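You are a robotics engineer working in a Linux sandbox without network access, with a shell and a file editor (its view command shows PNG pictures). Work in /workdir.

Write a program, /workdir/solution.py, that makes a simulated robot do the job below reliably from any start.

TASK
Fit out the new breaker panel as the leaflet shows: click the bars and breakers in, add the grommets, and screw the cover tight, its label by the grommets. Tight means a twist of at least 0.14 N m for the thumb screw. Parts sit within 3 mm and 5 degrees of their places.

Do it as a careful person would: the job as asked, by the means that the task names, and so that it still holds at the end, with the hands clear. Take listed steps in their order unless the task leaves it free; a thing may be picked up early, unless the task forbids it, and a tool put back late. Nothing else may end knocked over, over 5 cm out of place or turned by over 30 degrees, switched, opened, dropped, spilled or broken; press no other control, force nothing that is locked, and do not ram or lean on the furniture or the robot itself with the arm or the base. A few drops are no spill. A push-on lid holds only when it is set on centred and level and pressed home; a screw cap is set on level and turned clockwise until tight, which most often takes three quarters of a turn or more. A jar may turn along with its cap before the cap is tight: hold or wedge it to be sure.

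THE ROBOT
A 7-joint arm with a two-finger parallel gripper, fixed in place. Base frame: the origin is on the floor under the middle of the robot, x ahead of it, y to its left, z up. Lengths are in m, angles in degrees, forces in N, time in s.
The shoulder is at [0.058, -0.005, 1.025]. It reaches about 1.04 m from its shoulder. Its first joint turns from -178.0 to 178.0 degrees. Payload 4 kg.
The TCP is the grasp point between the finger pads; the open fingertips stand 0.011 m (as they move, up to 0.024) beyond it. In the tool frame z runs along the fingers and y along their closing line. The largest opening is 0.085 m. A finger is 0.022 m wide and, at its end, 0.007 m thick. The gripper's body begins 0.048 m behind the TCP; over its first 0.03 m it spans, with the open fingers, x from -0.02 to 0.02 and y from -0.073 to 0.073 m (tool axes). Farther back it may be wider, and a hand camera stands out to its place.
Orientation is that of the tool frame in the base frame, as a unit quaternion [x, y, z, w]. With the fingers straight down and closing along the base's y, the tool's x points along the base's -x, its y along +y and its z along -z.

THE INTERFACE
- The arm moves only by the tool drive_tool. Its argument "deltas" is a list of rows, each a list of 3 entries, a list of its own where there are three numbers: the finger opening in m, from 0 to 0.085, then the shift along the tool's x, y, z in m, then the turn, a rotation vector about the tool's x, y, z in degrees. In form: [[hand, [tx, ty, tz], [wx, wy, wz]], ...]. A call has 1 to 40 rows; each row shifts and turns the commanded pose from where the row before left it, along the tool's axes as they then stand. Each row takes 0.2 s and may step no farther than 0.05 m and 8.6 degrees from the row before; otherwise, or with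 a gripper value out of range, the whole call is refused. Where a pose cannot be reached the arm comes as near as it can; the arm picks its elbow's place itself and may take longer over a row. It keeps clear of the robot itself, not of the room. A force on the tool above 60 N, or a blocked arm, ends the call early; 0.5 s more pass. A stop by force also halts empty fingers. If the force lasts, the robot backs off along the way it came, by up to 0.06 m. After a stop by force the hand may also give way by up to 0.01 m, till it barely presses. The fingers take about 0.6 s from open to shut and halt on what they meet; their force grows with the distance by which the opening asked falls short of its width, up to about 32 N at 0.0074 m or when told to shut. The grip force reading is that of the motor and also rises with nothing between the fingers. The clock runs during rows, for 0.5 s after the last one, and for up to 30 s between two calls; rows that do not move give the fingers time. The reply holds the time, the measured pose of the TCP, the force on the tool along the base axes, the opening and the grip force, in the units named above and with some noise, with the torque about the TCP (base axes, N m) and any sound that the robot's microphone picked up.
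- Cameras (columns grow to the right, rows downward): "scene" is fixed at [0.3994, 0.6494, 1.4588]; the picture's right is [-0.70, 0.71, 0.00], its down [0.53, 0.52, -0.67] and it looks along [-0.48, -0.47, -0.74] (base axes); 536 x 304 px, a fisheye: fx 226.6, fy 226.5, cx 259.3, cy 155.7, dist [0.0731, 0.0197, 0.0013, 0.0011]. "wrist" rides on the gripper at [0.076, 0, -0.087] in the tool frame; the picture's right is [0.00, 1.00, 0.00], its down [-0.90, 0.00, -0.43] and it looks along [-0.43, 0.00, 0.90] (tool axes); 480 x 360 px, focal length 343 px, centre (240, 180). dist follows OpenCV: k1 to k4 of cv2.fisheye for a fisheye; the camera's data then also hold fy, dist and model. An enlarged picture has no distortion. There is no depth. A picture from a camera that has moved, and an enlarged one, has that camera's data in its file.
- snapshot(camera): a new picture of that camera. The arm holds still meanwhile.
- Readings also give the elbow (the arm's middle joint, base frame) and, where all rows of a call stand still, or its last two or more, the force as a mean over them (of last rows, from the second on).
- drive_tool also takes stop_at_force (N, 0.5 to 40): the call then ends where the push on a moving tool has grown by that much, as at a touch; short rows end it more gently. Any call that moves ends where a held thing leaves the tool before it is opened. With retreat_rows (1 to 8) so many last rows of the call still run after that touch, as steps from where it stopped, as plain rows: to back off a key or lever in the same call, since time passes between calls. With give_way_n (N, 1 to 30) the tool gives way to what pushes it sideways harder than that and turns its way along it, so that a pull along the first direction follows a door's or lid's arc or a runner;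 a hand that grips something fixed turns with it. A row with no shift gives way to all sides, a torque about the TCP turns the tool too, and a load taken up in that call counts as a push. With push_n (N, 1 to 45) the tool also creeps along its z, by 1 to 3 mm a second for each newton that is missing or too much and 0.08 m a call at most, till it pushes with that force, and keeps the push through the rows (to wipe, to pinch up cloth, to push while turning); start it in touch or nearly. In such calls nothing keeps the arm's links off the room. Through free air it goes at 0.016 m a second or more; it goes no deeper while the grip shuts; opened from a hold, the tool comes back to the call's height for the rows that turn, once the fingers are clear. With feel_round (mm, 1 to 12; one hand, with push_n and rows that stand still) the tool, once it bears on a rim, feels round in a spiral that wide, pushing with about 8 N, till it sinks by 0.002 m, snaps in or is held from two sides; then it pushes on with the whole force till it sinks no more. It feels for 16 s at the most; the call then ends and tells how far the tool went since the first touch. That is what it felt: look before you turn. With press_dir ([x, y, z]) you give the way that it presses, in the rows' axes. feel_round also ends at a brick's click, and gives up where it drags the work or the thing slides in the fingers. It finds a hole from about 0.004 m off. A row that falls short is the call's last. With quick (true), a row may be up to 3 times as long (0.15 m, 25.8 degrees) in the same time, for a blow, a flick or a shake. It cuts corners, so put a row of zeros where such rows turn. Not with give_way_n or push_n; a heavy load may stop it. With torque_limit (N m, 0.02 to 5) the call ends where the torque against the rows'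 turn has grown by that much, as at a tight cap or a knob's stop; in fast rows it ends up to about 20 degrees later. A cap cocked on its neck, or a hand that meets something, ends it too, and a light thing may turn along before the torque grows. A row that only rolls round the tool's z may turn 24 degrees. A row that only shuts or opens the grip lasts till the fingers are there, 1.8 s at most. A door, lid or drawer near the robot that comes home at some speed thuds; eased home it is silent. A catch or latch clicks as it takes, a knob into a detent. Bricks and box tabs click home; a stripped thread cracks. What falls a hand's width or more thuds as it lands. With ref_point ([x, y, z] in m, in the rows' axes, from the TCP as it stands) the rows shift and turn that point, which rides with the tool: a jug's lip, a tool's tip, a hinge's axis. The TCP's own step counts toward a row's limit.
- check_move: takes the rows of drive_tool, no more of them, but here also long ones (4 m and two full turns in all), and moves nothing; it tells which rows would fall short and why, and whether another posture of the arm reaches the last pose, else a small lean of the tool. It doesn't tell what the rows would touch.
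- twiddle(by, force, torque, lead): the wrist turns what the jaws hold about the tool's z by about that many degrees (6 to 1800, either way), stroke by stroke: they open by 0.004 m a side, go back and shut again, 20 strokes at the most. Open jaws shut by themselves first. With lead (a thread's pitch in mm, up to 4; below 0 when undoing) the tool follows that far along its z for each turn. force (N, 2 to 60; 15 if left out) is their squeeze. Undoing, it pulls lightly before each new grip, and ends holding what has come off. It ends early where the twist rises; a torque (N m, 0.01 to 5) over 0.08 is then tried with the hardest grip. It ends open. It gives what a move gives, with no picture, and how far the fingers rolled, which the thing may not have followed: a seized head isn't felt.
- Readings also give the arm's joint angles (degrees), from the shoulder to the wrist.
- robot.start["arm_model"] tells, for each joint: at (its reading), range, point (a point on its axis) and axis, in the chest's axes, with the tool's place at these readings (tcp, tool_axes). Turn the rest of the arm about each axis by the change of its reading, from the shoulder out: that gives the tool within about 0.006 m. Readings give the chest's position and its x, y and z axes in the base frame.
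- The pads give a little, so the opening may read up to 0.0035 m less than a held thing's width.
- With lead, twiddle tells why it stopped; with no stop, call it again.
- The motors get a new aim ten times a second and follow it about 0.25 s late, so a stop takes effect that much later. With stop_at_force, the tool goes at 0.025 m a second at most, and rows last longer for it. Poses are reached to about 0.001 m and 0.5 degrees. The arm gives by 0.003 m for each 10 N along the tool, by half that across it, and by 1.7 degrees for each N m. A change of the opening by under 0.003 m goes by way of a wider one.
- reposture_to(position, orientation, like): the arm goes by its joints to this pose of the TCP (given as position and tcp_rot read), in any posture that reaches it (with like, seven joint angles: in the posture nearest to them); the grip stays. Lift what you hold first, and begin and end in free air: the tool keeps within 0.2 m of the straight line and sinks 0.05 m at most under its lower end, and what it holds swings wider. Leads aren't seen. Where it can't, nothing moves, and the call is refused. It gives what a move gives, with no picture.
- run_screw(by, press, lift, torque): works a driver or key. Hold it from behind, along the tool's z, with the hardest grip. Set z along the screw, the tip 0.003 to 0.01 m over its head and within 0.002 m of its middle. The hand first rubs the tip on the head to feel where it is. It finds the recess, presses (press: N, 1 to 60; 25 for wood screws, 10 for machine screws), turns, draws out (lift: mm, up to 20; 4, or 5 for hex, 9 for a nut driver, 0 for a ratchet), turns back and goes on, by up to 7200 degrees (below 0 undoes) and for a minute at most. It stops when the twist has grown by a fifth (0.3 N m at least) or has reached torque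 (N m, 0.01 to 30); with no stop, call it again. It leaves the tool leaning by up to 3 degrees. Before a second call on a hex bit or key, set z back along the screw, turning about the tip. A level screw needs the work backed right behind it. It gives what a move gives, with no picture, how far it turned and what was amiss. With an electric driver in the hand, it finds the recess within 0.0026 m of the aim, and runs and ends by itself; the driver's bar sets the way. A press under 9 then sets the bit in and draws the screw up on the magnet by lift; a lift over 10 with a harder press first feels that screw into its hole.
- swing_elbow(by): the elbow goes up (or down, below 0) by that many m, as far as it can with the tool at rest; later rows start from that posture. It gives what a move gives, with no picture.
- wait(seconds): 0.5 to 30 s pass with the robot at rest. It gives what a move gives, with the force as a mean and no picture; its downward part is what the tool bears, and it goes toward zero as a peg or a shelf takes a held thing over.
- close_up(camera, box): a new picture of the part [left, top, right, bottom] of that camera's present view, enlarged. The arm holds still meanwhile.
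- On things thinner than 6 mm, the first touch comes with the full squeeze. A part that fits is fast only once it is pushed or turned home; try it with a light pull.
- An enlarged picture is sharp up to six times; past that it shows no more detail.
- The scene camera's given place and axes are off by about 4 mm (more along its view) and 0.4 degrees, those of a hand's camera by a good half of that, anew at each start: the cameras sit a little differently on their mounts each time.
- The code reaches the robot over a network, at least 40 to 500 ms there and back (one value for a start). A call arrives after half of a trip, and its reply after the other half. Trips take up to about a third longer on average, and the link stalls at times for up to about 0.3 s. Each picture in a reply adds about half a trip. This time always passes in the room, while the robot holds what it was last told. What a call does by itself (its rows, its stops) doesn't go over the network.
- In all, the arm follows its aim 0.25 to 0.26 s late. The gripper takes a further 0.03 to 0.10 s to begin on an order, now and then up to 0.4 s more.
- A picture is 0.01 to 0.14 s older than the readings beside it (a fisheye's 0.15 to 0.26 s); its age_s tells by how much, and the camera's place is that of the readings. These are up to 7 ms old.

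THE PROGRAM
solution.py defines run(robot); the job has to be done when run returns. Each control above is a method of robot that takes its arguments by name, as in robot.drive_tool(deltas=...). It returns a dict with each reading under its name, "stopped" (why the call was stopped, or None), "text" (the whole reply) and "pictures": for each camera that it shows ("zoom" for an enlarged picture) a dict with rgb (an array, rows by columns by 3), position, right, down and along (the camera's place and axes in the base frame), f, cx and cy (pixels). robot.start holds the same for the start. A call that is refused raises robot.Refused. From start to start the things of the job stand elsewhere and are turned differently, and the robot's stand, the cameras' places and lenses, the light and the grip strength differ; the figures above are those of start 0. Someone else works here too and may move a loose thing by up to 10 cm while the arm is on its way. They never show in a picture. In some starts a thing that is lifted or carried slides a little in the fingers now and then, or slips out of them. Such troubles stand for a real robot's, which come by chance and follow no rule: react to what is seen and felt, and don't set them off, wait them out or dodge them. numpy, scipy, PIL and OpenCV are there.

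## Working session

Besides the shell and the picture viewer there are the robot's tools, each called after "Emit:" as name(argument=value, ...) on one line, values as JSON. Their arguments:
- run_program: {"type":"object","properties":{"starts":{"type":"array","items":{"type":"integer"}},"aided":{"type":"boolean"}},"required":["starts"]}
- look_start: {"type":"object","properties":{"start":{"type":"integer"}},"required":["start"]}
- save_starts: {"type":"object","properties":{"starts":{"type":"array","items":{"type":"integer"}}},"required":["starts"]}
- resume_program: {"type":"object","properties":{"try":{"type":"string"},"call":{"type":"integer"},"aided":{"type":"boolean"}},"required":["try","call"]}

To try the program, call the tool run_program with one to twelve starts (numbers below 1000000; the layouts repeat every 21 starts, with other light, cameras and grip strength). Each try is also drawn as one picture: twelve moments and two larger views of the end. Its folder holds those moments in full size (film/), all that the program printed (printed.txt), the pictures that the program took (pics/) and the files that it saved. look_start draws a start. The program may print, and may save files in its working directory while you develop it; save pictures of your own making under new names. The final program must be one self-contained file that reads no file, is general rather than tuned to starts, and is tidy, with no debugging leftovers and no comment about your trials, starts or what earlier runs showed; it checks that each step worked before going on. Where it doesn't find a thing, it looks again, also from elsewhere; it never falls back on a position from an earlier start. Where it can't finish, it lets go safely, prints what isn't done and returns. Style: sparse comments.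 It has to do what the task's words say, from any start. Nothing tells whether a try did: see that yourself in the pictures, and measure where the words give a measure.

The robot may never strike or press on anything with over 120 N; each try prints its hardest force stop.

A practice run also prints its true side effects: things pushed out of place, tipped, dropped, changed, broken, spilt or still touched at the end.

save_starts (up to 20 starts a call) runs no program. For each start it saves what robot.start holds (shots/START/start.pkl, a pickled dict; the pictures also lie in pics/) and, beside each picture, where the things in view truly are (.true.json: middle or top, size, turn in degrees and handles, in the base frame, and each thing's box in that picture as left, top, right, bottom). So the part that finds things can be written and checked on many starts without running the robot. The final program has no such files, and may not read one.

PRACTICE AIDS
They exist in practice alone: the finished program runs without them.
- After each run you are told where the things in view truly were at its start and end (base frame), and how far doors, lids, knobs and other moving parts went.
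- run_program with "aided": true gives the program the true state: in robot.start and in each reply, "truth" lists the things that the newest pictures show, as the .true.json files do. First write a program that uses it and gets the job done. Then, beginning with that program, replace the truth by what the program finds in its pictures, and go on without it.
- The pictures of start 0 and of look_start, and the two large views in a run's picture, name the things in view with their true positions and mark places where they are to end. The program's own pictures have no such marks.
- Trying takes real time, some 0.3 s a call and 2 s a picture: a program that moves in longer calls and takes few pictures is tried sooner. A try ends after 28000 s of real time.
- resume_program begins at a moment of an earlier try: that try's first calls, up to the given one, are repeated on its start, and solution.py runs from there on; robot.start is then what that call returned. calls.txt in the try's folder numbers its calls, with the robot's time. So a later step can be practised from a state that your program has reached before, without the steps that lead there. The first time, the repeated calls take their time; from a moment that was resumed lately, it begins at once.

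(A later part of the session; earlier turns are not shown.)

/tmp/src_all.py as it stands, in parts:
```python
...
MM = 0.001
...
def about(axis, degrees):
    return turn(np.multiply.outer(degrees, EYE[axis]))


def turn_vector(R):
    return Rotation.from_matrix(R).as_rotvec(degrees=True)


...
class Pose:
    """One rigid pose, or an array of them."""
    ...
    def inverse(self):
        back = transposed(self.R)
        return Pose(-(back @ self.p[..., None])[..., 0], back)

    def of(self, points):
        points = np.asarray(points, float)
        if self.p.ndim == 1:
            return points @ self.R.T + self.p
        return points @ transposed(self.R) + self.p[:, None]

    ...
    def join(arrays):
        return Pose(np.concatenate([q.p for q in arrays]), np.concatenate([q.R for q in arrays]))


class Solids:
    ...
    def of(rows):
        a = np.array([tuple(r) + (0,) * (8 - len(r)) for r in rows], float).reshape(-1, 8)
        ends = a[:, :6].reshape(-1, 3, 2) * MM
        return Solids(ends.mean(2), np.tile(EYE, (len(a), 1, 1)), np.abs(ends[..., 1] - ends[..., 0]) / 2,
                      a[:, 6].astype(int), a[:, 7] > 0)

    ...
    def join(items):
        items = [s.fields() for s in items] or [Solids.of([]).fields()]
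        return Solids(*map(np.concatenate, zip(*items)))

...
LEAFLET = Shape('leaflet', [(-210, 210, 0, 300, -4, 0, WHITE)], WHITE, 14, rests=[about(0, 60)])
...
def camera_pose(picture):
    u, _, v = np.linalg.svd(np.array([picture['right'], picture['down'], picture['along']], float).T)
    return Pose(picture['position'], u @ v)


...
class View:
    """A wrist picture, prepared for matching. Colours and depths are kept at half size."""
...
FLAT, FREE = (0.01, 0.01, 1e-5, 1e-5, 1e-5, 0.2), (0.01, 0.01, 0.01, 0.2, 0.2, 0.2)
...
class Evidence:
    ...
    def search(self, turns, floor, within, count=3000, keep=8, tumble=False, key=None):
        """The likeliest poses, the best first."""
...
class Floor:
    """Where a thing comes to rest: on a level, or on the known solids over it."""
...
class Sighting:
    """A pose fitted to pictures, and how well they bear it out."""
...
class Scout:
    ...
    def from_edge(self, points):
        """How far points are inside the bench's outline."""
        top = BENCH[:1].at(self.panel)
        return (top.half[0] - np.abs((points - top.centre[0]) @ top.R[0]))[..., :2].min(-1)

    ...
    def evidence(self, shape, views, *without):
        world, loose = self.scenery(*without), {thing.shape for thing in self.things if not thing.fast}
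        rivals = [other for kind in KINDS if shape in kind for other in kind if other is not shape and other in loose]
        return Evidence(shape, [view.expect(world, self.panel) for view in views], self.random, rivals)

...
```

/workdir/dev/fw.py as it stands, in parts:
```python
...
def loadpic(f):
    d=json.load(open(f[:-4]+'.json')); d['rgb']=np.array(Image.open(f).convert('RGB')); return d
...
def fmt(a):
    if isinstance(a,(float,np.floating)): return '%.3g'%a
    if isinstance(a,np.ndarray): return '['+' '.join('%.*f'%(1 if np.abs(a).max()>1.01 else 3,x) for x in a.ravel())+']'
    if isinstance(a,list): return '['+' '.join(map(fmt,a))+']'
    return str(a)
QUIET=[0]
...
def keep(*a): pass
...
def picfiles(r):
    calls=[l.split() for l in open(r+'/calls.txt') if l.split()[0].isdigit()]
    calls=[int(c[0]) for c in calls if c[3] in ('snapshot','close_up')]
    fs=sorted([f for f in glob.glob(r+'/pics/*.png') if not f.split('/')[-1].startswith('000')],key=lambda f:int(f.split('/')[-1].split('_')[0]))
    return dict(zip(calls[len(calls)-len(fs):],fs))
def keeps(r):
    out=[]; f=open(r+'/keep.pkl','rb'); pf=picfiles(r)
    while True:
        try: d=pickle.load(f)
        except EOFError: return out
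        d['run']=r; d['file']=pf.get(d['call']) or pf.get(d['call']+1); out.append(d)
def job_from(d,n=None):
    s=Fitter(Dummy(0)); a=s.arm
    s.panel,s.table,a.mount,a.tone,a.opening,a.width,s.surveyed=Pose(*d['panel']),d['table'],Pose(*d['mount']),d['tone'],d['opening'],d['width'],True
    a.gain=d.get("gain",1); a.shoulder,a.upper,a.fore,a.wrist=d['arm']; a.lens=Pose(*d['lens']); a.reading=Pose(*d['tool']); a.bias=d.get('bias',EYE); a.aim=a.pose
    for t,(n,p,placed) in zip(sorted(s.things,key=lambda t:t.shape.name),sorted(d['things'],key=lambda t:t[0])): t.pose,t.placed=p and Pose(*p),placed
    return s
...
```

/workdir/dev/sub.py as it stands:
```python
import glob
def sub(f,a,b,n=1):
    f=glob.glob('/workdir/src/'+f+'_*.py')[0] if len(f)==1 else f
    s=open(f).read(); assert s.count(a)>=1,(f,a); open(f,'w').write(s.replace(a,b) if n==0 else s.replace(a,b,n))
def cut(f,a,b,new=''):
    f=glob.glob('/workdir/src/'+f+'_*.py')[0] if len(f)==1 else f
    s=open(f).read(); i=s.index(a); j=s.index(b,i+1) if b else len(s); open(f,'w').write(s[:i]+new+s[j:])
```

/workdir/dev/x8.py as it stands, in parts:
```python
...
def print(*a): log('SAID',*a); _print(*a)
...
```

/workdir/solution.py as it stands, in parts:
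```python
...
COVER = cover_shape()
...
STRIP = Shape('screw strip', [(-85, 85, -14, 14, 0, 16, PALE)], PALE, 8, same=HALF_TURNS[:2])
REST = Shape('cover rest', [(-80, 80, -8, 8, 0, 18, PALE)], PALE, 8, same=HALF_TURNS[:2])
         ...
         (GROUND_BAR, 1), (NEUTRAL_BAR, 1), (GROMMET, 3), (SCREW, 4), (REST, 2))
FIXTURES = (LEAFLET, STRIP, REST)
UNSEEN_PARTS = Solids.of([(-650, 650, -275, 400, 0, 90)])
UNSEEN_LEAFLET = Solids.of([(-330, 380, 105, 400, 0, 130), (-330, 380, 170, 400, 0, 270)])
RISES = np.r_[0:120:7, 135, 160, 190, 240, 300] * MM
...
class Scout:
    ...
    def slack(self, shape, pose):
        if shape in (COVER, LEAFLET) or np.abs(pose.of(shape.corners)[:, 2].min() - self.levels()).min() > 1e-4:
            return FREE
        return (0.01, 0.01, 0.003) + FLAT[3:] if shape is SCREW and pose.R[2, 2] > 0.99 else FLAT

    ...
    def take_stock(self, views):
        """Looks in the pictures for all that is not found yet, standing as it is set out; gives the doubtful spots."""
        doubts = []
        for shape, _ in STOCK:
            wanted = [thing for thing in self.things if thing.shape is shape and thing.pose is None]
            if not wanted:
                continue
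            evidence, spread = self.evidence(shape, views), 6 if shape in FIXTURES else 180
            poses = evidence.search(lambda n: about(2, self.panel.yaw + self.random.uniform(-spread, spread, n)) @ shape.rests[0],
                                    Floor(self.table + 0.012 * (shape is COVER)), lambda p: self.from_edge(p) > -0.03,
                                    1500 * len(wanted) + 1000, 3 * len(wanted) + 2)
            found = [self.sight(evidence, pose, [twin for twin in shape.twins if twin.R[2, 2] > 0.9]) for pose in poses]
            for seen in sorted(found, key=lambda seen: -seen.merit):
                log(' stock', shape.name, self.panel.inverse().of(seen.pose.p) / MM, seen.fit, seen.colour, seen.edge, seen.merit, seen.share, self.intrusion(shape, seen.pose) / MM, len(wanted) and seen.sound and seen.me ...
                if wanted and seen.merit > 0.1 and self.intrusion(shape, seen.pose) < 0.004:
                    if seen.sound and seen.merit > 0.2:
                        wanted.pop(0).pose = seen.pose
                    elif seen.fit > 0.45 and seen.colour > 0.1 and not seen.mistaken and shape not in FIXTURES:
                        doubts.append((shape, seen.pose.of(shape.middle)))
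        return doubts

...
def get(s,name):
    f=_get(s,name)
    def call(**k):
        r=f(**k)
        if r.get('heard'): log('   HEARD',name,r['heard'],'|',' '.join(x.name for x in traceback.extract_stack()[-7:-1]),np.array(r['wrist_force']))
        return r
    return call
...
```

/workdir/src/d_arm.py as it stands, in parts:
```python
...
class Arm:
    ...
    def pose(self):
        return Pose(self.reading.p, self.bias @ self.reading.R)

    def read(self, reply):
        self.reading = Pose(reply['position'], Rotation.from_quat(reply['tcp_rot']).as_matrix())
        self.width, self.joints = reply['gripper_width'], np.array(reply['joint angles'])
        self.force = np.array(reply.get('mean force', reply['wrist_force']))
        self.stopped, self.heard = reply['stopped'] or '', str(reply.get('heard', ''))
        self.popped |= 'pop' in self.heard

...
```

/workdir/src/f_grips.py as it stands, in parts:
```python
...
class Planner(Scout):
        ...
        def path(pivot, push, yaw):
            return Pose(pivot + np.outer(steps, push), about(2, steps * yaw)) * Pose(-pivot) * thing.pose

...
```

```bash
cd /workdir; sed -n 243,325p src/c_vision.py; head -c 2500 runs/042_start234/log.txt; head -40 runs/042_start234/calls.txt | cut -c1-100; cat dev/x8.py; cat dev/hook.py | head -60
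```

```text
        return index, q[..., 2] < view.depth.ravel()[index] + np.float32(0.003), q

    def terms(self, poses, count=None):
        """Colour evidence, area seen, edge evidence, edge length seen and the plain area that shows edges.
        With a count, only so many points are used, and no edges that known things explain."""
        shape = self.shape
        skin, edges = shape.skin[:count], shape.edges[:count]
        layer = 2 * np.searchsorted(shape.colours, skin[:, 7]) + (poses.R[:, 2] @ skin[:, 3:6].T < 0.6)
        share = skin[:, 6] * shape.skin[:, 6].sum() / skin[:, 6].sum()
        result = np.zeros((5, len(poses)))
        for view, gains in zip(self.views, self.gains):
            seen = view.pose.inverse() * poses
            n = np.nonzero(view.shows(poses.of([shape.middle])[:, 0], -shape.radius * view.f / 0.25))[0]
            seen = seen[n]
            eye = seen.inverse().p
            far = np.linalg.norm(eye, axis=1)[:, None]

            def facing(rows, i):
                return (eye @ rows[:, i:i + 3].T - np.sum(rows[:, :3] * rows[:, i:i + 3], 1)) / far

            index, free, _ = self.pixels(view, seen, skin[:, :3])
            area = np.maximum(facing(skin, 3), 0) * free
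            result[0, n] += (gains.ravel()[index + layer[n] * view.depth.size] * area) @ share
            result[1, n] += area @ share
            result[4, n] += (view.busy[index] * area) @ (share * (skin[:, 7] == BLACK))
            index, free, q = self.pixels(view, seen, edges[:, :3])
            a, b = facing(edges, 6), facing(edges, 9)
            free = free * np.where(a * b < 0, 1, (a > 0) * (edges[:, 12] == 0) * 0.7)
            t = edges[:, 3:6].astype(np.float32) @ transposed(seen.R).astype(np.float32)
            du, dv = t[..., 0] * q[..., 2] - q[..., 0] * t[..., 2], t[..., 1] * q[..., 2] - q[..., 1] * t[..., 2]
            field = (view.fresh if count else view.field).reshape(-1, 2)[index]
            agree = (field[..., 0] * (dv * dv - du * du) - 2 * field[..., 1] * du * dv) / (du * du + dv * dv + 1e-12)
            length = shape.step * len(shape.edges) / len(edges)
            result[2, n] += (agree * free).sum(1) * length
            result[3, n] += free.sum(1) * length
        return result

    def score(self, poses, count):
        colour, _, edge, length, busy = np.concatenate(
            [self.terms(poses[first:first + 4000], count) for first in range(0, len(poses), 4000)], 1)
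        return colour + (edge - 0.15 * length) * 1.5 * self.shape.step - self.clutter * busy

    def guesses(self, count, turns, floor, within, key):
        """Poses that put a random point of the shape that has the key colour on a random pixel of that colour."""
        shape, random, poses = self.shape, self.random, []
        anchors = shape.skin[shape.skin[:, 7] == key]
        maps = []
        for view, gains in zip(self.views, self.gains):
            gain = cv2.blur(gains[shape.colours.index(key)].max(0), (2, 2)) * (view.depth > 0.01)
            v, u = np.nonzero(gain > 0.3)
            rays = view.rays(np.c_[u, v] * 2 + 0.5)
            keep = within(view.pose.p + rays * ((floor.level + 0.03 - view.pose.p[2]) / rays[:, 2])[:, None])
            maps.append((rays[keep], gain[v, u][keep] ** 2 / view.f ** 2))
        whole = sum(weights.sum() for _, weights in maps)
        for view, (rays, weights) in zip(self.views, maps):
            n = int(count * weights.sum() / (whole + 1e-12))
            if n:
                rays, R = rays[random.choice(len(rays), n, p=weights / weights.sum())], turns(n)
                rows = anchors[random.integers(len(anchors), size=(n, 5))]
                facing = -np.einsum('nki,nji,nj->nk', rows[..., 3:6], R, rays) + random.random((n, 5))
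                arm = np.einsum('nij,nj->ni', R, rows[np.arange(n), facing.argmax(1), :3])
                height = floor.level - (R[:, 2] @ shape.corners.T).min(1) + floor.spread * random.random(n)
                for _ in range(2):
                    reach = (height + arm[:, 2] - view.pose.p[2]) / rays[:, 2]
                    guess = Pose(view.pose.p + rays * reach[:, None] - arm, R)
                    height = floor.drop(shape, guess).p[:, 2]
                poses.append(floor.drop(shape, guess))
        return Pose.join(poses) if poses else None

    def climb(self, poses, floor, tumble, sizes):
        """Improves each pose by random steps of these sizes."""
        shape, random, n, tries = self.shape, self.random, len(poses), 36
        for size in sizes:
            trial = poses[np.repeat(np.arange(n), tries)]
            spin = random.normal(size=(n * tries, 3)) * [tumble, tumble, 1] * size * min(1.5 / shape.radius ** 0.7, 14)
            spin[1::tries] = 180 * (trial.R[1::tries, :, 2] if tumble else UP)
            shift = random.normal(size=(n * tries, 3)) * size * (0.002 + 0.16 * shape.corners.std(0))
            spin[::tries], shift[::tries], shift[1::tries] = 0, 0, 0
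            spin[2::3] *= 0.2
            R = turn(spin) @ trial.R
            middle = trial.of([shape.middle])[:, 0] + np.einsum('nij,nj->ni', trial.R, shift)
            trial = floor.drop(shape, Pose(middle - R @ shape.middle, R))
            scores = self.score(trial, 110 if size > 0.25 else 260).reshape(n, tries)
4 7/1 panel fit 0.862
14 28/2 calibrated 0.871 [0.540 -0.450 0.741] -90.1 [-1.5 2.0 2.2] [-0.139 0.064 -0.012] [-0.016 -0.024 -0.109]
28 48/5  stock leaflet [143.9 114.7 -2.5] 0.555 0.756 0.352 0.44 1.02 -13.2 False
28 48/5  stock leaflet [125.7 124.5 -7.4] 0.461 0.757 0.306 0.338 1.08 -29.4 False
28 48/5  stock leaflet [161.3 174.2 -15.2] 0.362 0.655 0.0562 0.158 1.01 -30 False
28 48/5  stock leaflet [192.1 301.4 -6.5] 0.477 0.439 0.0552 0.123 0.524 -30 False
28 48/5  stock leaflet [124.2 216.8 -15.9] 0.36 0.561 0.0862 0.121 0.942 -30 False
28 48/7  stock cover [385.9 -108.7 10.9] 0.933 0.976 0.765 1.79 2.36 -30 True
28 48/7  stock cover [385.9 -108.7 10.9] 0.931 0.976 0.767 1.78 2.35 8 0
28 48/7  stock cover [173.3 217.9 24.1] 0.365 0.343 0.118 0.112 2.37 -28.6 0
28 48/7  stock cover [81.7 222.7 31.0] 0.354 0.32 0.082 0.0849 2.62 -3.57 0
28 48/7  stock cover [171.9 217.0 -0.0] 0.341 0.283 0.0811 0.0369 2.43 -25.4 0
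28 48/9  stock screw strip [95.2 -205.1 -0.4] 0.892 0.64 0.732 2.04 3.35 -30 True
28 48/9  stock screw strip [95.2 -205.1 -0.4] 0.891 0.64 0.731 2.04 3.35 16 0
28 48/9  stock screw strip [95.3 -205.1 -0.4] 0.893 0.64 0.732 2.04 3.34 16 0
28 48/9  stock screw strip [37.0 159.6 -0.4] 0.382 0.359 0.0721 0.22 3.68 -30 0
28 48/9  stock screw strip [149.5 278.6 -0.4] 0.329 0.446 0.221 0.0597 2.02 -30 0
28 48/10  stock double breaker [-384.9 -203.5 -0.4] 0.809 0.745 0.494 0.317 0.579 -30 True
28 48/10  stock double breaker [-384.9 -203.7 -0.4] 0.8 0.744 0.491 0.309 0.574 37.1 0
28 48/13  stock red breaker [-211.9 173.0 -0.4] 0.82 0.715 0.487 1.74 3.06 -30 True
28 48/13  stock red breaker [-211.9 173.0 -0.4] 0.82 0.715 0.486 1.73 3.06 18 False
28 48/13  stock red breaker [-334.3 -37.3 -0.4] 0.858 0.694 0.523 0.882 1.58 -30 True
28 48/13  stock red breaker [-334.3 -37.3 -0.4] 0.857 0.694 0.526 0.88 1.58 18 False
28 48/13  stock red breaker [-497.2 22.6 -0.4] 0.817 0.533 0.608 0.533 1.1 -30 True
28 48/13  stock red breaker [-497.1 22.6 -0.4] 0.817 0.533 0.608 0.533 1.1 18 0
28 48/13  stock red breaker [137.8 128.8 -0.4] 0.506 0.241 0.171 0.467 3.2 -22.9 0
28 48/13  stock red breaker [274.6 133.9 -0.4] 0.578 0.148 0.289 0.247 1.23 -30 0
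28 48/13  stock red breaker [332.0 334.7 -0.4] 0.53 0.0677 0.253 0.0559 0.385 -30 0
28 48/16  stock blue breaker [-217.3 -27.2 -0.4] 0.827 0.707 0.541 1.34 2.47 -20 True
28 48/16  stock blue breaker [-217.3 -27.2 -0.4] 0.829 0.707 0.542 1.33 2.45 18 False
28 48/16  stock blue breaker [-286.4 -99.0 -0.4] 0.888 0.778 0.552 1 4.4 s drive_tool
2 5.9 s reposture_to
3 7.2 s drive_tool
4 7.3 s snapshot
5 11.3 s drive_tool
6 11.4 s snapshot
7 17.4 s drive_tool
8 17.5 s snapshot
9 20.4 s drive_tool
10 20.6 s snapshot
11 23.4 s drive_tool
12 23.5 s snapshot
13 28.4 s drive_tool
14 28.6 s snapshot
15 32.1 s drive_tool
16 32.3 s snapshot
17 34.6 s drive_tool
18 34.7 s snapshot
19 37.2 s drive_tool
20 37.3 s snapshot
21 39.8 s drive_tool
22 40.0 s snapshot
23 43.2 s drive_tool
24 43.4 s snapshot
25 45.2 s drive_tool
26 45.4 s snapshot
27 48.0 s drive_tool
28 48.2 s snapshot
29 79.7 s drive_tool
30 79.8 s snapshot
31 81.6 s drive_tool
32 81.8 s snapshot
33 84.8 s drive_tool
34 85.0 s snapshot
35 87.0 s drive_tool
36 87.1 s snapshot
37 89.9 s drive_tool
38 90.0 s snapshot
39 91.8 s drive_tool
40 91.9 s snapshot
_get=Spy.__getattr__
def get(s,name):
    f=_get(s,name)
    def call(**k):
        r=f(**k)
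        if r.get('heard'): log('   HEARD',name,r['heard'],'|',' '.join(x.name for x in traceback.extract_stack()[-7:-1]),np.array(r['wrist_force']))
        return r
    return call
Spy.__getattr__=get
_print=print
def print(*a): log('SAID',*a); _print(*a)
real_run=run
def run(robot):
    try: real_run(Spy(robot))
    except Exception: log(traceback.format_exc()); print(traceback.format_exc())


import time, pickle, os, traceback
np.set_printoptions(suppress=True, linewidth=250, precision=2)
LOG=open('log.txt','w'); CLOCK=[0,0.0]; T0=time.process_time()
def fmt(a):
    if isinstance(a,(float,np.floating)): return '%.3g'%a
    if isinstance(a,np.ndarray): return '['+' '.join('%.*f'%(1 if np.abs(a).max()>1.01 else 3,x) for x in a.ravel())+']'
    if isinstance(a,list): return '['+' '.join(map(fmt,a))+']'
    return str(a)
def log(*a): LOG.write('%d %.0f/%.0f '%(CLOCK[0],CLOCK[1],time.process_time()-T0)+' '.join(map(fmt,a))+'\n'); LOG.flush()
def state(s): return dict(panel=(s.panel.p,s.panel.R),table=s.table,mount=(s.arm.mount.p,s.arm.mount.R),tone=s.arm.tone,gain=s.arm.gain,bias=s.arm.bias,lens=(s.arm.lens.p,s.arm.lens.R),width=s.arm.width,opening=s.arm.opening,
    arm=(s.arm.shoulder,s.arm.upper,s.arm.fore,s.arm.wrist),tool=(s.arm.reading.p,s.arm.reading.R),things=[(t.shape.name,None if t.pose is None else (t.pose.p,t.pose.R),t.placed) for t in s.things],call=CLOCK[0])
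def keep(s,kind,view,shape,pose):
    with open('keep.pkl','ab') as f: pickle.dump(dict(state(s),kind=kind,shape=shape.name,pose=(pose.p,pose.R)),f)
def checkpoint(s,name):
    s.arm.hold_still(1); pickle.dump(state(s),open(f'state_{name}.pkl','wb')); log('CHECKPOINT',name)
def restore(s,path):
    d=pickle.load(open(path,'rb')); a=s.arm
    s.panel,s.table,a.mount,a.tone,a.opening,s.surveyed=Pose(*d['panel']),d['table'],Pose(*d['mount']),d['tone'],d['opening'],True
    for t,(n,p,placed) in zip(sorted(s.things,key=lambda t:t.shape.name),sorted(d['things'],key=lambda t:t[0])): t.pose,t.placed=p and Pose(*p),placed
    CLOCK[0]=d['call']; a.bias=d.get('bias',EYE); a.aim=a.pose
def note(*a):
    with open('notes.pkl','ab') as f: pickle.dump((CLOCK[0],)+a,f)
class Spy:
    def __init__(s,robot,first=None):
        s.robot,s.start,s.Refused=robot,robot.start,robot.Refused
        if first: s.start={**pickle.load(open(first,'rb')),**{k:v for k,v in robot.start.items() if k!='pictures'}}
        else: pickle.dump(dict(robot.start),open('start.pkl','wb'))
    def __getattr__(s,name):
        def call(**k):
            CLOCK[0]+=1; r=getattr(s.robot,name)(**k); CLOCK[1]=r.get('t',CLOCK[1]); s.last=r; return r
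        return call
def resumed(robot,first,path,filled=15):
    spy=Spy(robot,first); spy.start=pickle.load(open(first,'rb'))
    s=Fitter(spy); s.arm.read(robot.wait(seconds=0.5)); restore(s,path); CLOCK[0]+=1; s.arm.opening=min(s.arm.width,0.085)
    for seat in s.seats[:filled]:
        seat.thing=min((t for t in s.things if t.shape is seat.shape),key=lambda t:np.linalg.norm(t.pose.p-s.panel.of(seat.spot))); seat.thing.fast=seat.clicks
    return s
```

```bash
cd /workdir; cat > dev/t101.py <<'EOF'
exec(open('/workdir/dev/fw.py').read())
import os
QUIET[0]=1
runs=[r for r in sorted(glob.glob('/workdir/runs/0[2-4]*_start*')) if os.path.exists(r+'/keep.pkl') and r.split('/')[-1][:3] in ('025','027','042')]
for r in runs:
    try: d=keeps(r)[0]
    except Exception as e: print(r,e); continue
    P=Pose(*d['panel'])
    for n,p,pl in d['things']:
        if n=='leaflet':
            if p is None: print(r[-12:],None); continue
            q=P.inverse()*Pose(*p); print(r[-12:],int(r.split('start')[1])%21,q.p*1000,turn_vector(q.R@about(0,60).T))
EOF
OMP_NUM_THREADS=1 timeout 200 python3 -u dev/t101.py
```

```text
025_start200 11 [-92.   183.47   6.16] [0.25 0.05 2.07]
025_start201 12 [ -8.06 146.72   6.3 ] [ 0.11 -0.03 -0.74]
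025_start202 13 [ 11.84 171.81   6.34] [ 0.12 -0.04 -2.65]
025_start203 14 [-39.73 168.88   6.17] [ 0.11 -0.06 -3.75]
025_start204 15 [ 64.85 128.29   5.97] [ 0.1   0.03 -1.32]
025_start205 16 [  3.29 168.78   6.3 ] [0.12 0.05 1.  ]
025_start206 17 [ 22.17 150.44   4.3 ] [-0.83 -0.29  0.47]
025_start207 18 [-41.42 181.05   5.93] [0.1  0.08 1.77]
025_start208 19 [ 30.78 189.83   5.78] [ 0.21  0.   -1.9 ]
025_start209 20 [  3.18 177.36   6.01] [ 0.24 -0.07  0.13]
025_start210 0 [-33.45 176.37   6.2 ] [ 0.17 -0.   -0.05]
025_start211 1 [ 81.5  189.07   5.97] [ 0.26 -0.02  1.75]
027_start222 12 [ -8.11 146.84   6.06] [ 0.14  0.01 -0.69]
027_start225 15 [ 64.94 128.16   6.28] [ 0.01  0.01 -1.29]
027_start226 16 [  3.08 168.73   6.1 ] [0.05 0.09 1.  ]
027_start227 17 [ 21.68 146.75   6.61] [-0.17  0.03  1.64]
027_start228 18 [-41.21 180.78   6.06] [0.15 0.02 1.74]
027_start229 19 [ 31.02 189.56   6.02] [ 0.16 -0.02 -2.  ]
027_start230 20 [  3.11 177.15   5.95] [0.11 0.01 0.16]
027_start231 0 [-33.08 176.31   6.08] [ 0.08  0.06 -0.06]
027_start232 1 [ 81.69 188.68   6.25] [ 0.11 -0.07  1.65]
027_start233 2 [ 59.43 139.62   6.27] [ 0.14 -0.04 -3.62]
027_start234 3 [103.55 140.22   3.15] [-3.12 -2.94  3.87]
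027_start235 4 [ 34.89 186.59   6.23] [ 0.33 -0.06  0.93]
042_start202 13 [ 12.01 171.78   6.18] [ 0.12  0.   -2.64]
042_start217 7 [ 69.96 177.75   6.15] [ 0.23 -0.01  4.81]
042_start220 10 [-17.75 192.67   6.51] [0.16 0.03 1.16]
042_start221 11 [-92.11 183.68   5.98] [0.19 0.08 2.08]
042_start229 19 [ 30.85 189.7    6.04] [ 0.25 -0.06 -2.  ]
042_start233 2 [ 59.41 139.6    6.43] [ 0.06 -0.04 -3.61]
042_start234 None
042_start248 17 [ 21.7  146.91   5.79] [0.18 0.02 1.62]
042_start249 18 [-41.24 180.68   6.35] [0.24 0.08 1.76]
042_start250 19 [ 31.1  189.87   5.91] [ 0.14 -0.04 -1.99]
042_start273 0 [-33.52 181.77   1.69] [ 0.57 -1.12 -1.71]
042_start274 1 [ 81.95 188.43   6.3 ] [ 0.21 -0.04  1.65]
```

```bash
cd /workdir; cat > dev/t102.py <<'EOF'
exec(open('/workdir/dev/fw.py').read())
import os
QUIET[0]=1
runs=[r for r in sorted(glob.glob('/workdir/runs/0[2-4]*_start*')) if os.path.exists(r+'/keep.pkl') and r.split('/')[-1][:3] in ('025','027','042')]
def survey_views(r):
    d=keeps(r)[0]; s=job_from(d); s.surveyed=False
    for t in s.things: t.pose=None; t.placed=False
    views=[]
    for c,f in list(picfiles(r).items())[:13]:
        pic=loadpic(f); s.arm.reading=camera_pose(pic)*s.arm.lens.inverse(); s.arm.width=0.085
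        views.append(View(pic,s.arm))
    return s,views
if __name__=='__main__':
  part=int(sys.argv[1])
  runs=sorted(runs,key=lambda r:not any(k in r for k in ('234','025_start206','273')))
  for r in runs[part::2]:
    s,views=survey_views(r); out=[]; t0=time.time()
    for seed in range(3):
        s.random=np.random.default_rng(seed)
        ev=s.evidence(LEAFLET,views)
        poses=ev.search(lambda n: about(2, s.panel.yaw + s.random.uniform(-6,6, n)) @ LEAFLET.rests[0],Floor(s.table+0.0046),lambda p: s.from_edge(p) > -0.03,2500,5)
        f=[Sighting(ev,p,FLAT,(12,8,5,4,3,2,1.5,1,.7)) for p in poses]
        b=max(f,key=lambda x:x.merit); b2=Sighting(ev,b.pose,FLAT,(12,8,5,4,3,2,1.5,1,.7))
        out.append('%s %.2f %.2f'%(fmt(s.panel.inverse().of(b2.pose.p)/MM),b.fit,b2.fit))
    print(r[-12:],' | '.join(out),'%.1f'%(time.time()-t0))
EOF
(OMP_NUM_THREADS=1 timeout 300 python3 -u dev/t102.py 0 > /tmp/a0 2>&1 & OMP_NUM_THREADS=1 timeout 300 python3 -u dev/t102.py 1 > /tmp/a1 2>&1; wait); cat /tmp/a0 /tmp/a1
```

```text
Traceback (most recent call last):
  File "/workdir/dev/t102.py", line 23, in <module>
    b=max(f,key=lambda x:x.merit); b2=Sighting(ev,b.pose,FLAT,(12,8,5,4,3,2,1.5,1,.7))
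ValueError: max() iterable argument is empty
Traceback (most recent call last):
  File "/workdir/dev/t102.py", line 23, in <module>
    b=max(f,key=lambda x:x.merit); b2=Sighting(ev,b.pose,FLAT,(12,8,5,4,3,2,1.5,1,.7))
ValueError: max() iterable argument is empty
```

```bash
cd /workdir; cat > dev/t103.py <<'EOF'
__name__='x'
exec(open('/workdir/dev/t102.py').read())
for r in ('/workdir/runs/042_start234','/workdir/runs/025_start206'):
    s,views=survey_views(r); print(len(views),list(picfiles(r).items())[:14]); print(s.arm.gain,s.arm.tone)
    print(sorted(os.listdir(r+'/pics'))[:60:2])
EOF
OMP_NUM_THREADS=1 timeout 300 python3 -u dev/t103.py; grep -n "def picture" -A22 src/d_arm.py
```

```text
13 [(4, '/workdir/runs/042_start234/pics/005_wrist.png'), (6, '/workdir/runs/042_start234/pics/008_wrist.png'), (8, '/workdir/runs/042_start234/pics/011_wrist.png'), (10, '/workdir/runs/042_start234/pics/013_wrist.png'), (12, '/workdir/runs/042_start234/pics/016_wrist.png'), (14, '/workdir/runs/042_start234/pics/019_wrist.png'), (16, '/workdir/runs/042_start234/pics/021_wrist.png'), (18, '/workdir/runs/042_start234/pics/024_wrist.png'), (20, '/workdir/runs/042_start234/pics/026_wrist.png'), (22, '/workdir/runs/042_start234/pics/029_wrist.png'), (24, '/workdir/runs/042_start234/pics/031_wrist.png'), (26, '/workdir/runs/042_start234/pics/034_wrist.png'), (28, '/workdir/runs/042_start234/pics/036_wrist.png'), (30, '/workdir/runs/042_start234/pics/039_wrist.png')]
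1.0 [ 0.08 -0.2   4.92]
['000_scene.json', '000_wrist.json', '005_wrist.json', '008_wrist.json', '011_wrist.json', '013_wrist.json', '016_wrist.json', '019_wrist.json', '021_wrist.json', '024_wrist.json', '026_wrist.json', '029_wrist.json', '031_wrist.json', '034_wrist.json', '036_wrist.json', '039_wrist.json', '041_wrist.json', '044_wrist.json', '046_wrist.json', '049_wrist.json', '051_wrist.json', '053_wrist.json', '056_wrist.json', '058_wrist.json', '060_wrist.json', '063_wrist.json', '065_wrist.json', '067_wrist.json', '070_wrist.json', '083_wrist.json']
0 []
1.0 [ 0.06 -0.13  5.06]
147:    def picture(self):
148-        reply = self.robot.snapshot(camera='wrist')
149-        self.popped |= 'pop' in str(reply.get('heard', ''))
150-        return View(reply['pictures']['wrist'], self)
151-
152-    def viewpoint(self, target, distance, heading, lean=0, roll=0):
153-        """The tool's pose for a camera that looks at the target, leaning from plumb toward heading."""
154-        tool = about(2, heading + 180) @ DOWN
155-        level = turn(swing((tool @ self.lens.R)[:, 2], -UP)) @ tool
156-        R = turn(about(2, heading)[:, 1] * -lean) @ about(2, roll) @ level
157-        return Pose(target - (R @ self.lens.R)[:, 2] * distance - R @ self.lens.p, R)
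158-
159-Traceback (most recent call last):
  File "/workdir/dev/t103.py", line 5, in <module>
    print(sorted(os.listdir(r+'/pics'))[:60:2])
                 ~~~~~~~~~~^^^^^^^^^^^
FileNotFoundError: [Errno 2] No such file or directory: '/workdir/runs/025_start206/pics'
```

```bash
cd /workdir; sed -i "s#if os.path.exists(r+'/keep.pkl') and#if os.path.exists(r+'/keep.pkl') and os.path.exists(r+'/pics') and#" dev/t102.py
(OMP_NUM_THREADS=1 timeout 300 python3 -u dev/t102.py 0 > /tmp/a0 2>&1 & OMP_NUM_THREADS=1 timeout 300 python3 -u dev/t102.py 1 > /tmp/a1 2>&1; wait); cat /tmp/a0 /tmp/a1; df -h /workdir | tail -1
```

```text
042_start234 [141.2 108.1 6.2] 0.91 0.91 | [141.2 108.1 6.2] 0.90 0.91 | [141.2 108.1 6.2] 0.90 0.91 4.2
042_start202 [12.0 171.8 6.2] 0.98 0.98 | [12.0 171.8 6.2] 0.98 0.98 | [12.0 171.8 6.2] 0.98 0.98 4.4
042_start220 [-17.8 192.9 6.2] 0.99 0.99 | [-17.8 192.9 6.2] 0.99 0.99 | [-17.8 192.9 6.2] 0.99 0.99 3.3
042_start229 [30.9 189.5 6.2] 0.97 0.97 | [30.9 189.5 6.2] 0.97 0.97 | [30.9 189.5 6.2] 0.97 0.97 3.1
042_start248 [21.7 146.8 6.2] 0.97 0.97 | [21.7 146.8 6.2] 0.97 0.97 | [21.7 146.8 6.2] 0.97 0.97 3.7
042_start250 [31.2 189.6 6.2] 0.99 0.99 | [31.2 189.6 6.2] 0.99 0.99 | [31.2 189.6 6.2] 0.99 0.99 3.1
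042_start273 [-33.4 176.4 6.2] 0.99 0.99 | [-33.4 176.4 6.2] 0.99 0.99 | [-33.4 176.4 6.2] 0.99 0.99 2.9
042_start217 [69.9 177.7 6.2] 0.97 0.98 | [69.9 177.7 6.2] 0.98 0.98 | [69.9 177.7 6.2] 0.98 0.98 3.1
042_start221 [-92.1 183.5 6.2] 0.99 0.99 | [-92.1 183.5 6.2] 0.99 0.99 | [-92.1 183.5 6.2] 0.99 0.99 3.1
042_start233 [59.4 139.7 6.2] 0.99 0.99 | [59.4 139.7 6.2] 0.99 0.99 | [59.4 139.7 6.2] 0.98 0.99 3.9
042_start249 [-41.3 180.7 6.2] 0.97 0.97 | [-41.3 180.7 6.2] 0.97 0.97 | [-41.3 180.7 6.2] 0.97 0.97 3.5
042_start274 [81.5 188.5 6.2] 0.97 0.97 | [81.5 188.5 6.2] 0.97 0.97 | [81.5 188.5 6.2] 0.97 0.97 3.4
/dev/vda        252G  3.1G   79G   4% /
```

```bash
cd /workdir/dev; python3 - <<'EOF'
from sub import *
sub('e',"FIXTURES = (LEAFLET, STRIP, REST)\n","FIXTURES = (LEAFLET, STRIP, REST)\nPROPPED_UP = {COVER: 0.012, LEAFLET: 0.0046}\n")
sub('e',"Floor(self.table + 0.012 * (shape is COVER))","Floor(self.table + PROPPED_UP.get(shape, 0))")
sub('e',"""        if shape in (COVER, LEAFLET) or np.abs(""","""        if shape is LEAFLET:
            return FLAT
        if shape is COVER or np.abs(""")
EOF
cd /workdir; cat > dev/t103.py <<'EOF'
__name__='x'
exec(open('/workdir/dev/t102.py').read())
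for r in sys.argv[1:]:
    s,views=survey_views('/workdir/runs/'+r); d=s.take_stock(views)
    print(r,len(d))
    for t in s.things: print('  ',t.shape.name,None if t.pose is None else fmt(s.panel.inverse().of(t.pose.p)/MM))
EOF
OMP_NUM_THREADS=1 timeout 300 python3 -u dev/t103.py 042_start234; python3 dev/final.py; python3 dev/undef.py; wc solution.py; grep -n "log(\|keep(\|pickle\|open(" solution.py
```

```text
042_start234 0
   leaflet [141.2 108.1 6.2]
   cover [385.9 -108.7 10.9]
   screw strip [95.2 -205.1 -0.4]
   double breaker [-384.8 -203.4 -0.4]
   red breaker [-211.9 173.0 -0.4]
   red breaker [-334.3 -37.3 -0.4]
   red breaker [-497.2 22.6 -0.4]
   blue breaker [-217.3 -27.2 -0.4]
   blue breaker [-286.4 -99.0 -0.4]
   blue breaker [-392.3 107.3 -0.4]
   yellow breaker [-281.1 79.5 -0.4]
   yellow breaker [-436.0 -91.1 -0.4]
   main breaker [-258.1 -196.4 -0.4]
   ground bar [-154.5 -114.0 -0.4]
   neutral bar [-118.5 -211.2 -0.4]
   grommet [16.0 -133.7 -0.4]
   grommet [-3.6 -197.8 -0.4]
   grommet [154.1 -146.4 -0.4]
   thumb screw [72.2 -167.0 0.1]
   thumb screw [165.0 -205.5 1.4]
   thumb screw [155.1 -249.8 -0.6]
   thumb screw [72.6 -205.4 1.8]
   cover rest [315.2 67.7 -0.4]
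   cover rest [315.5 -188.6 -0.4]
2282 lines; longest [(129, 2103), (130, 348), (130, 956), (130, 1069), (130, 1229), (130, 1769), (131, 204), (132, 1653)]
never read ['run']
default never overridden rough_grips count
default never overridden touches count
comments: ['# ---------------------------------------------------------------- geometry', '# ---------------------------------------------------------------- shapes (mm)', '# ---------------------------------------------------------------- pictures', '# Colour, share, then mean and spread of log red/green, log blue/green and log brightness, all relative to the table.', '# ---------------------------------------------------------------- arm', '# ---------------------------------------------------------------- looking round', '# The smaller a thing, the likelier it fits some tilted pose by chance.', '# ---------------------------------------------------------------- grips', '# ---------------------------------------------------------------- handling']
UNUSED ['run']
  2282  14996 124263 solution.py
435:    r, g, b = np.moveaxis(np.log(rgb.astype(np.float32) + 20), -1, 0)
544:        gain = np.log((odds + 0.005) / (self.expected + 0.012)) / 2.5
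2199:        merit = 2 * np.log(np.clip(runs, 0.01, 50)) - 2 * grips.cost - 2 * grips.poses.R[:, 2, 2]
```

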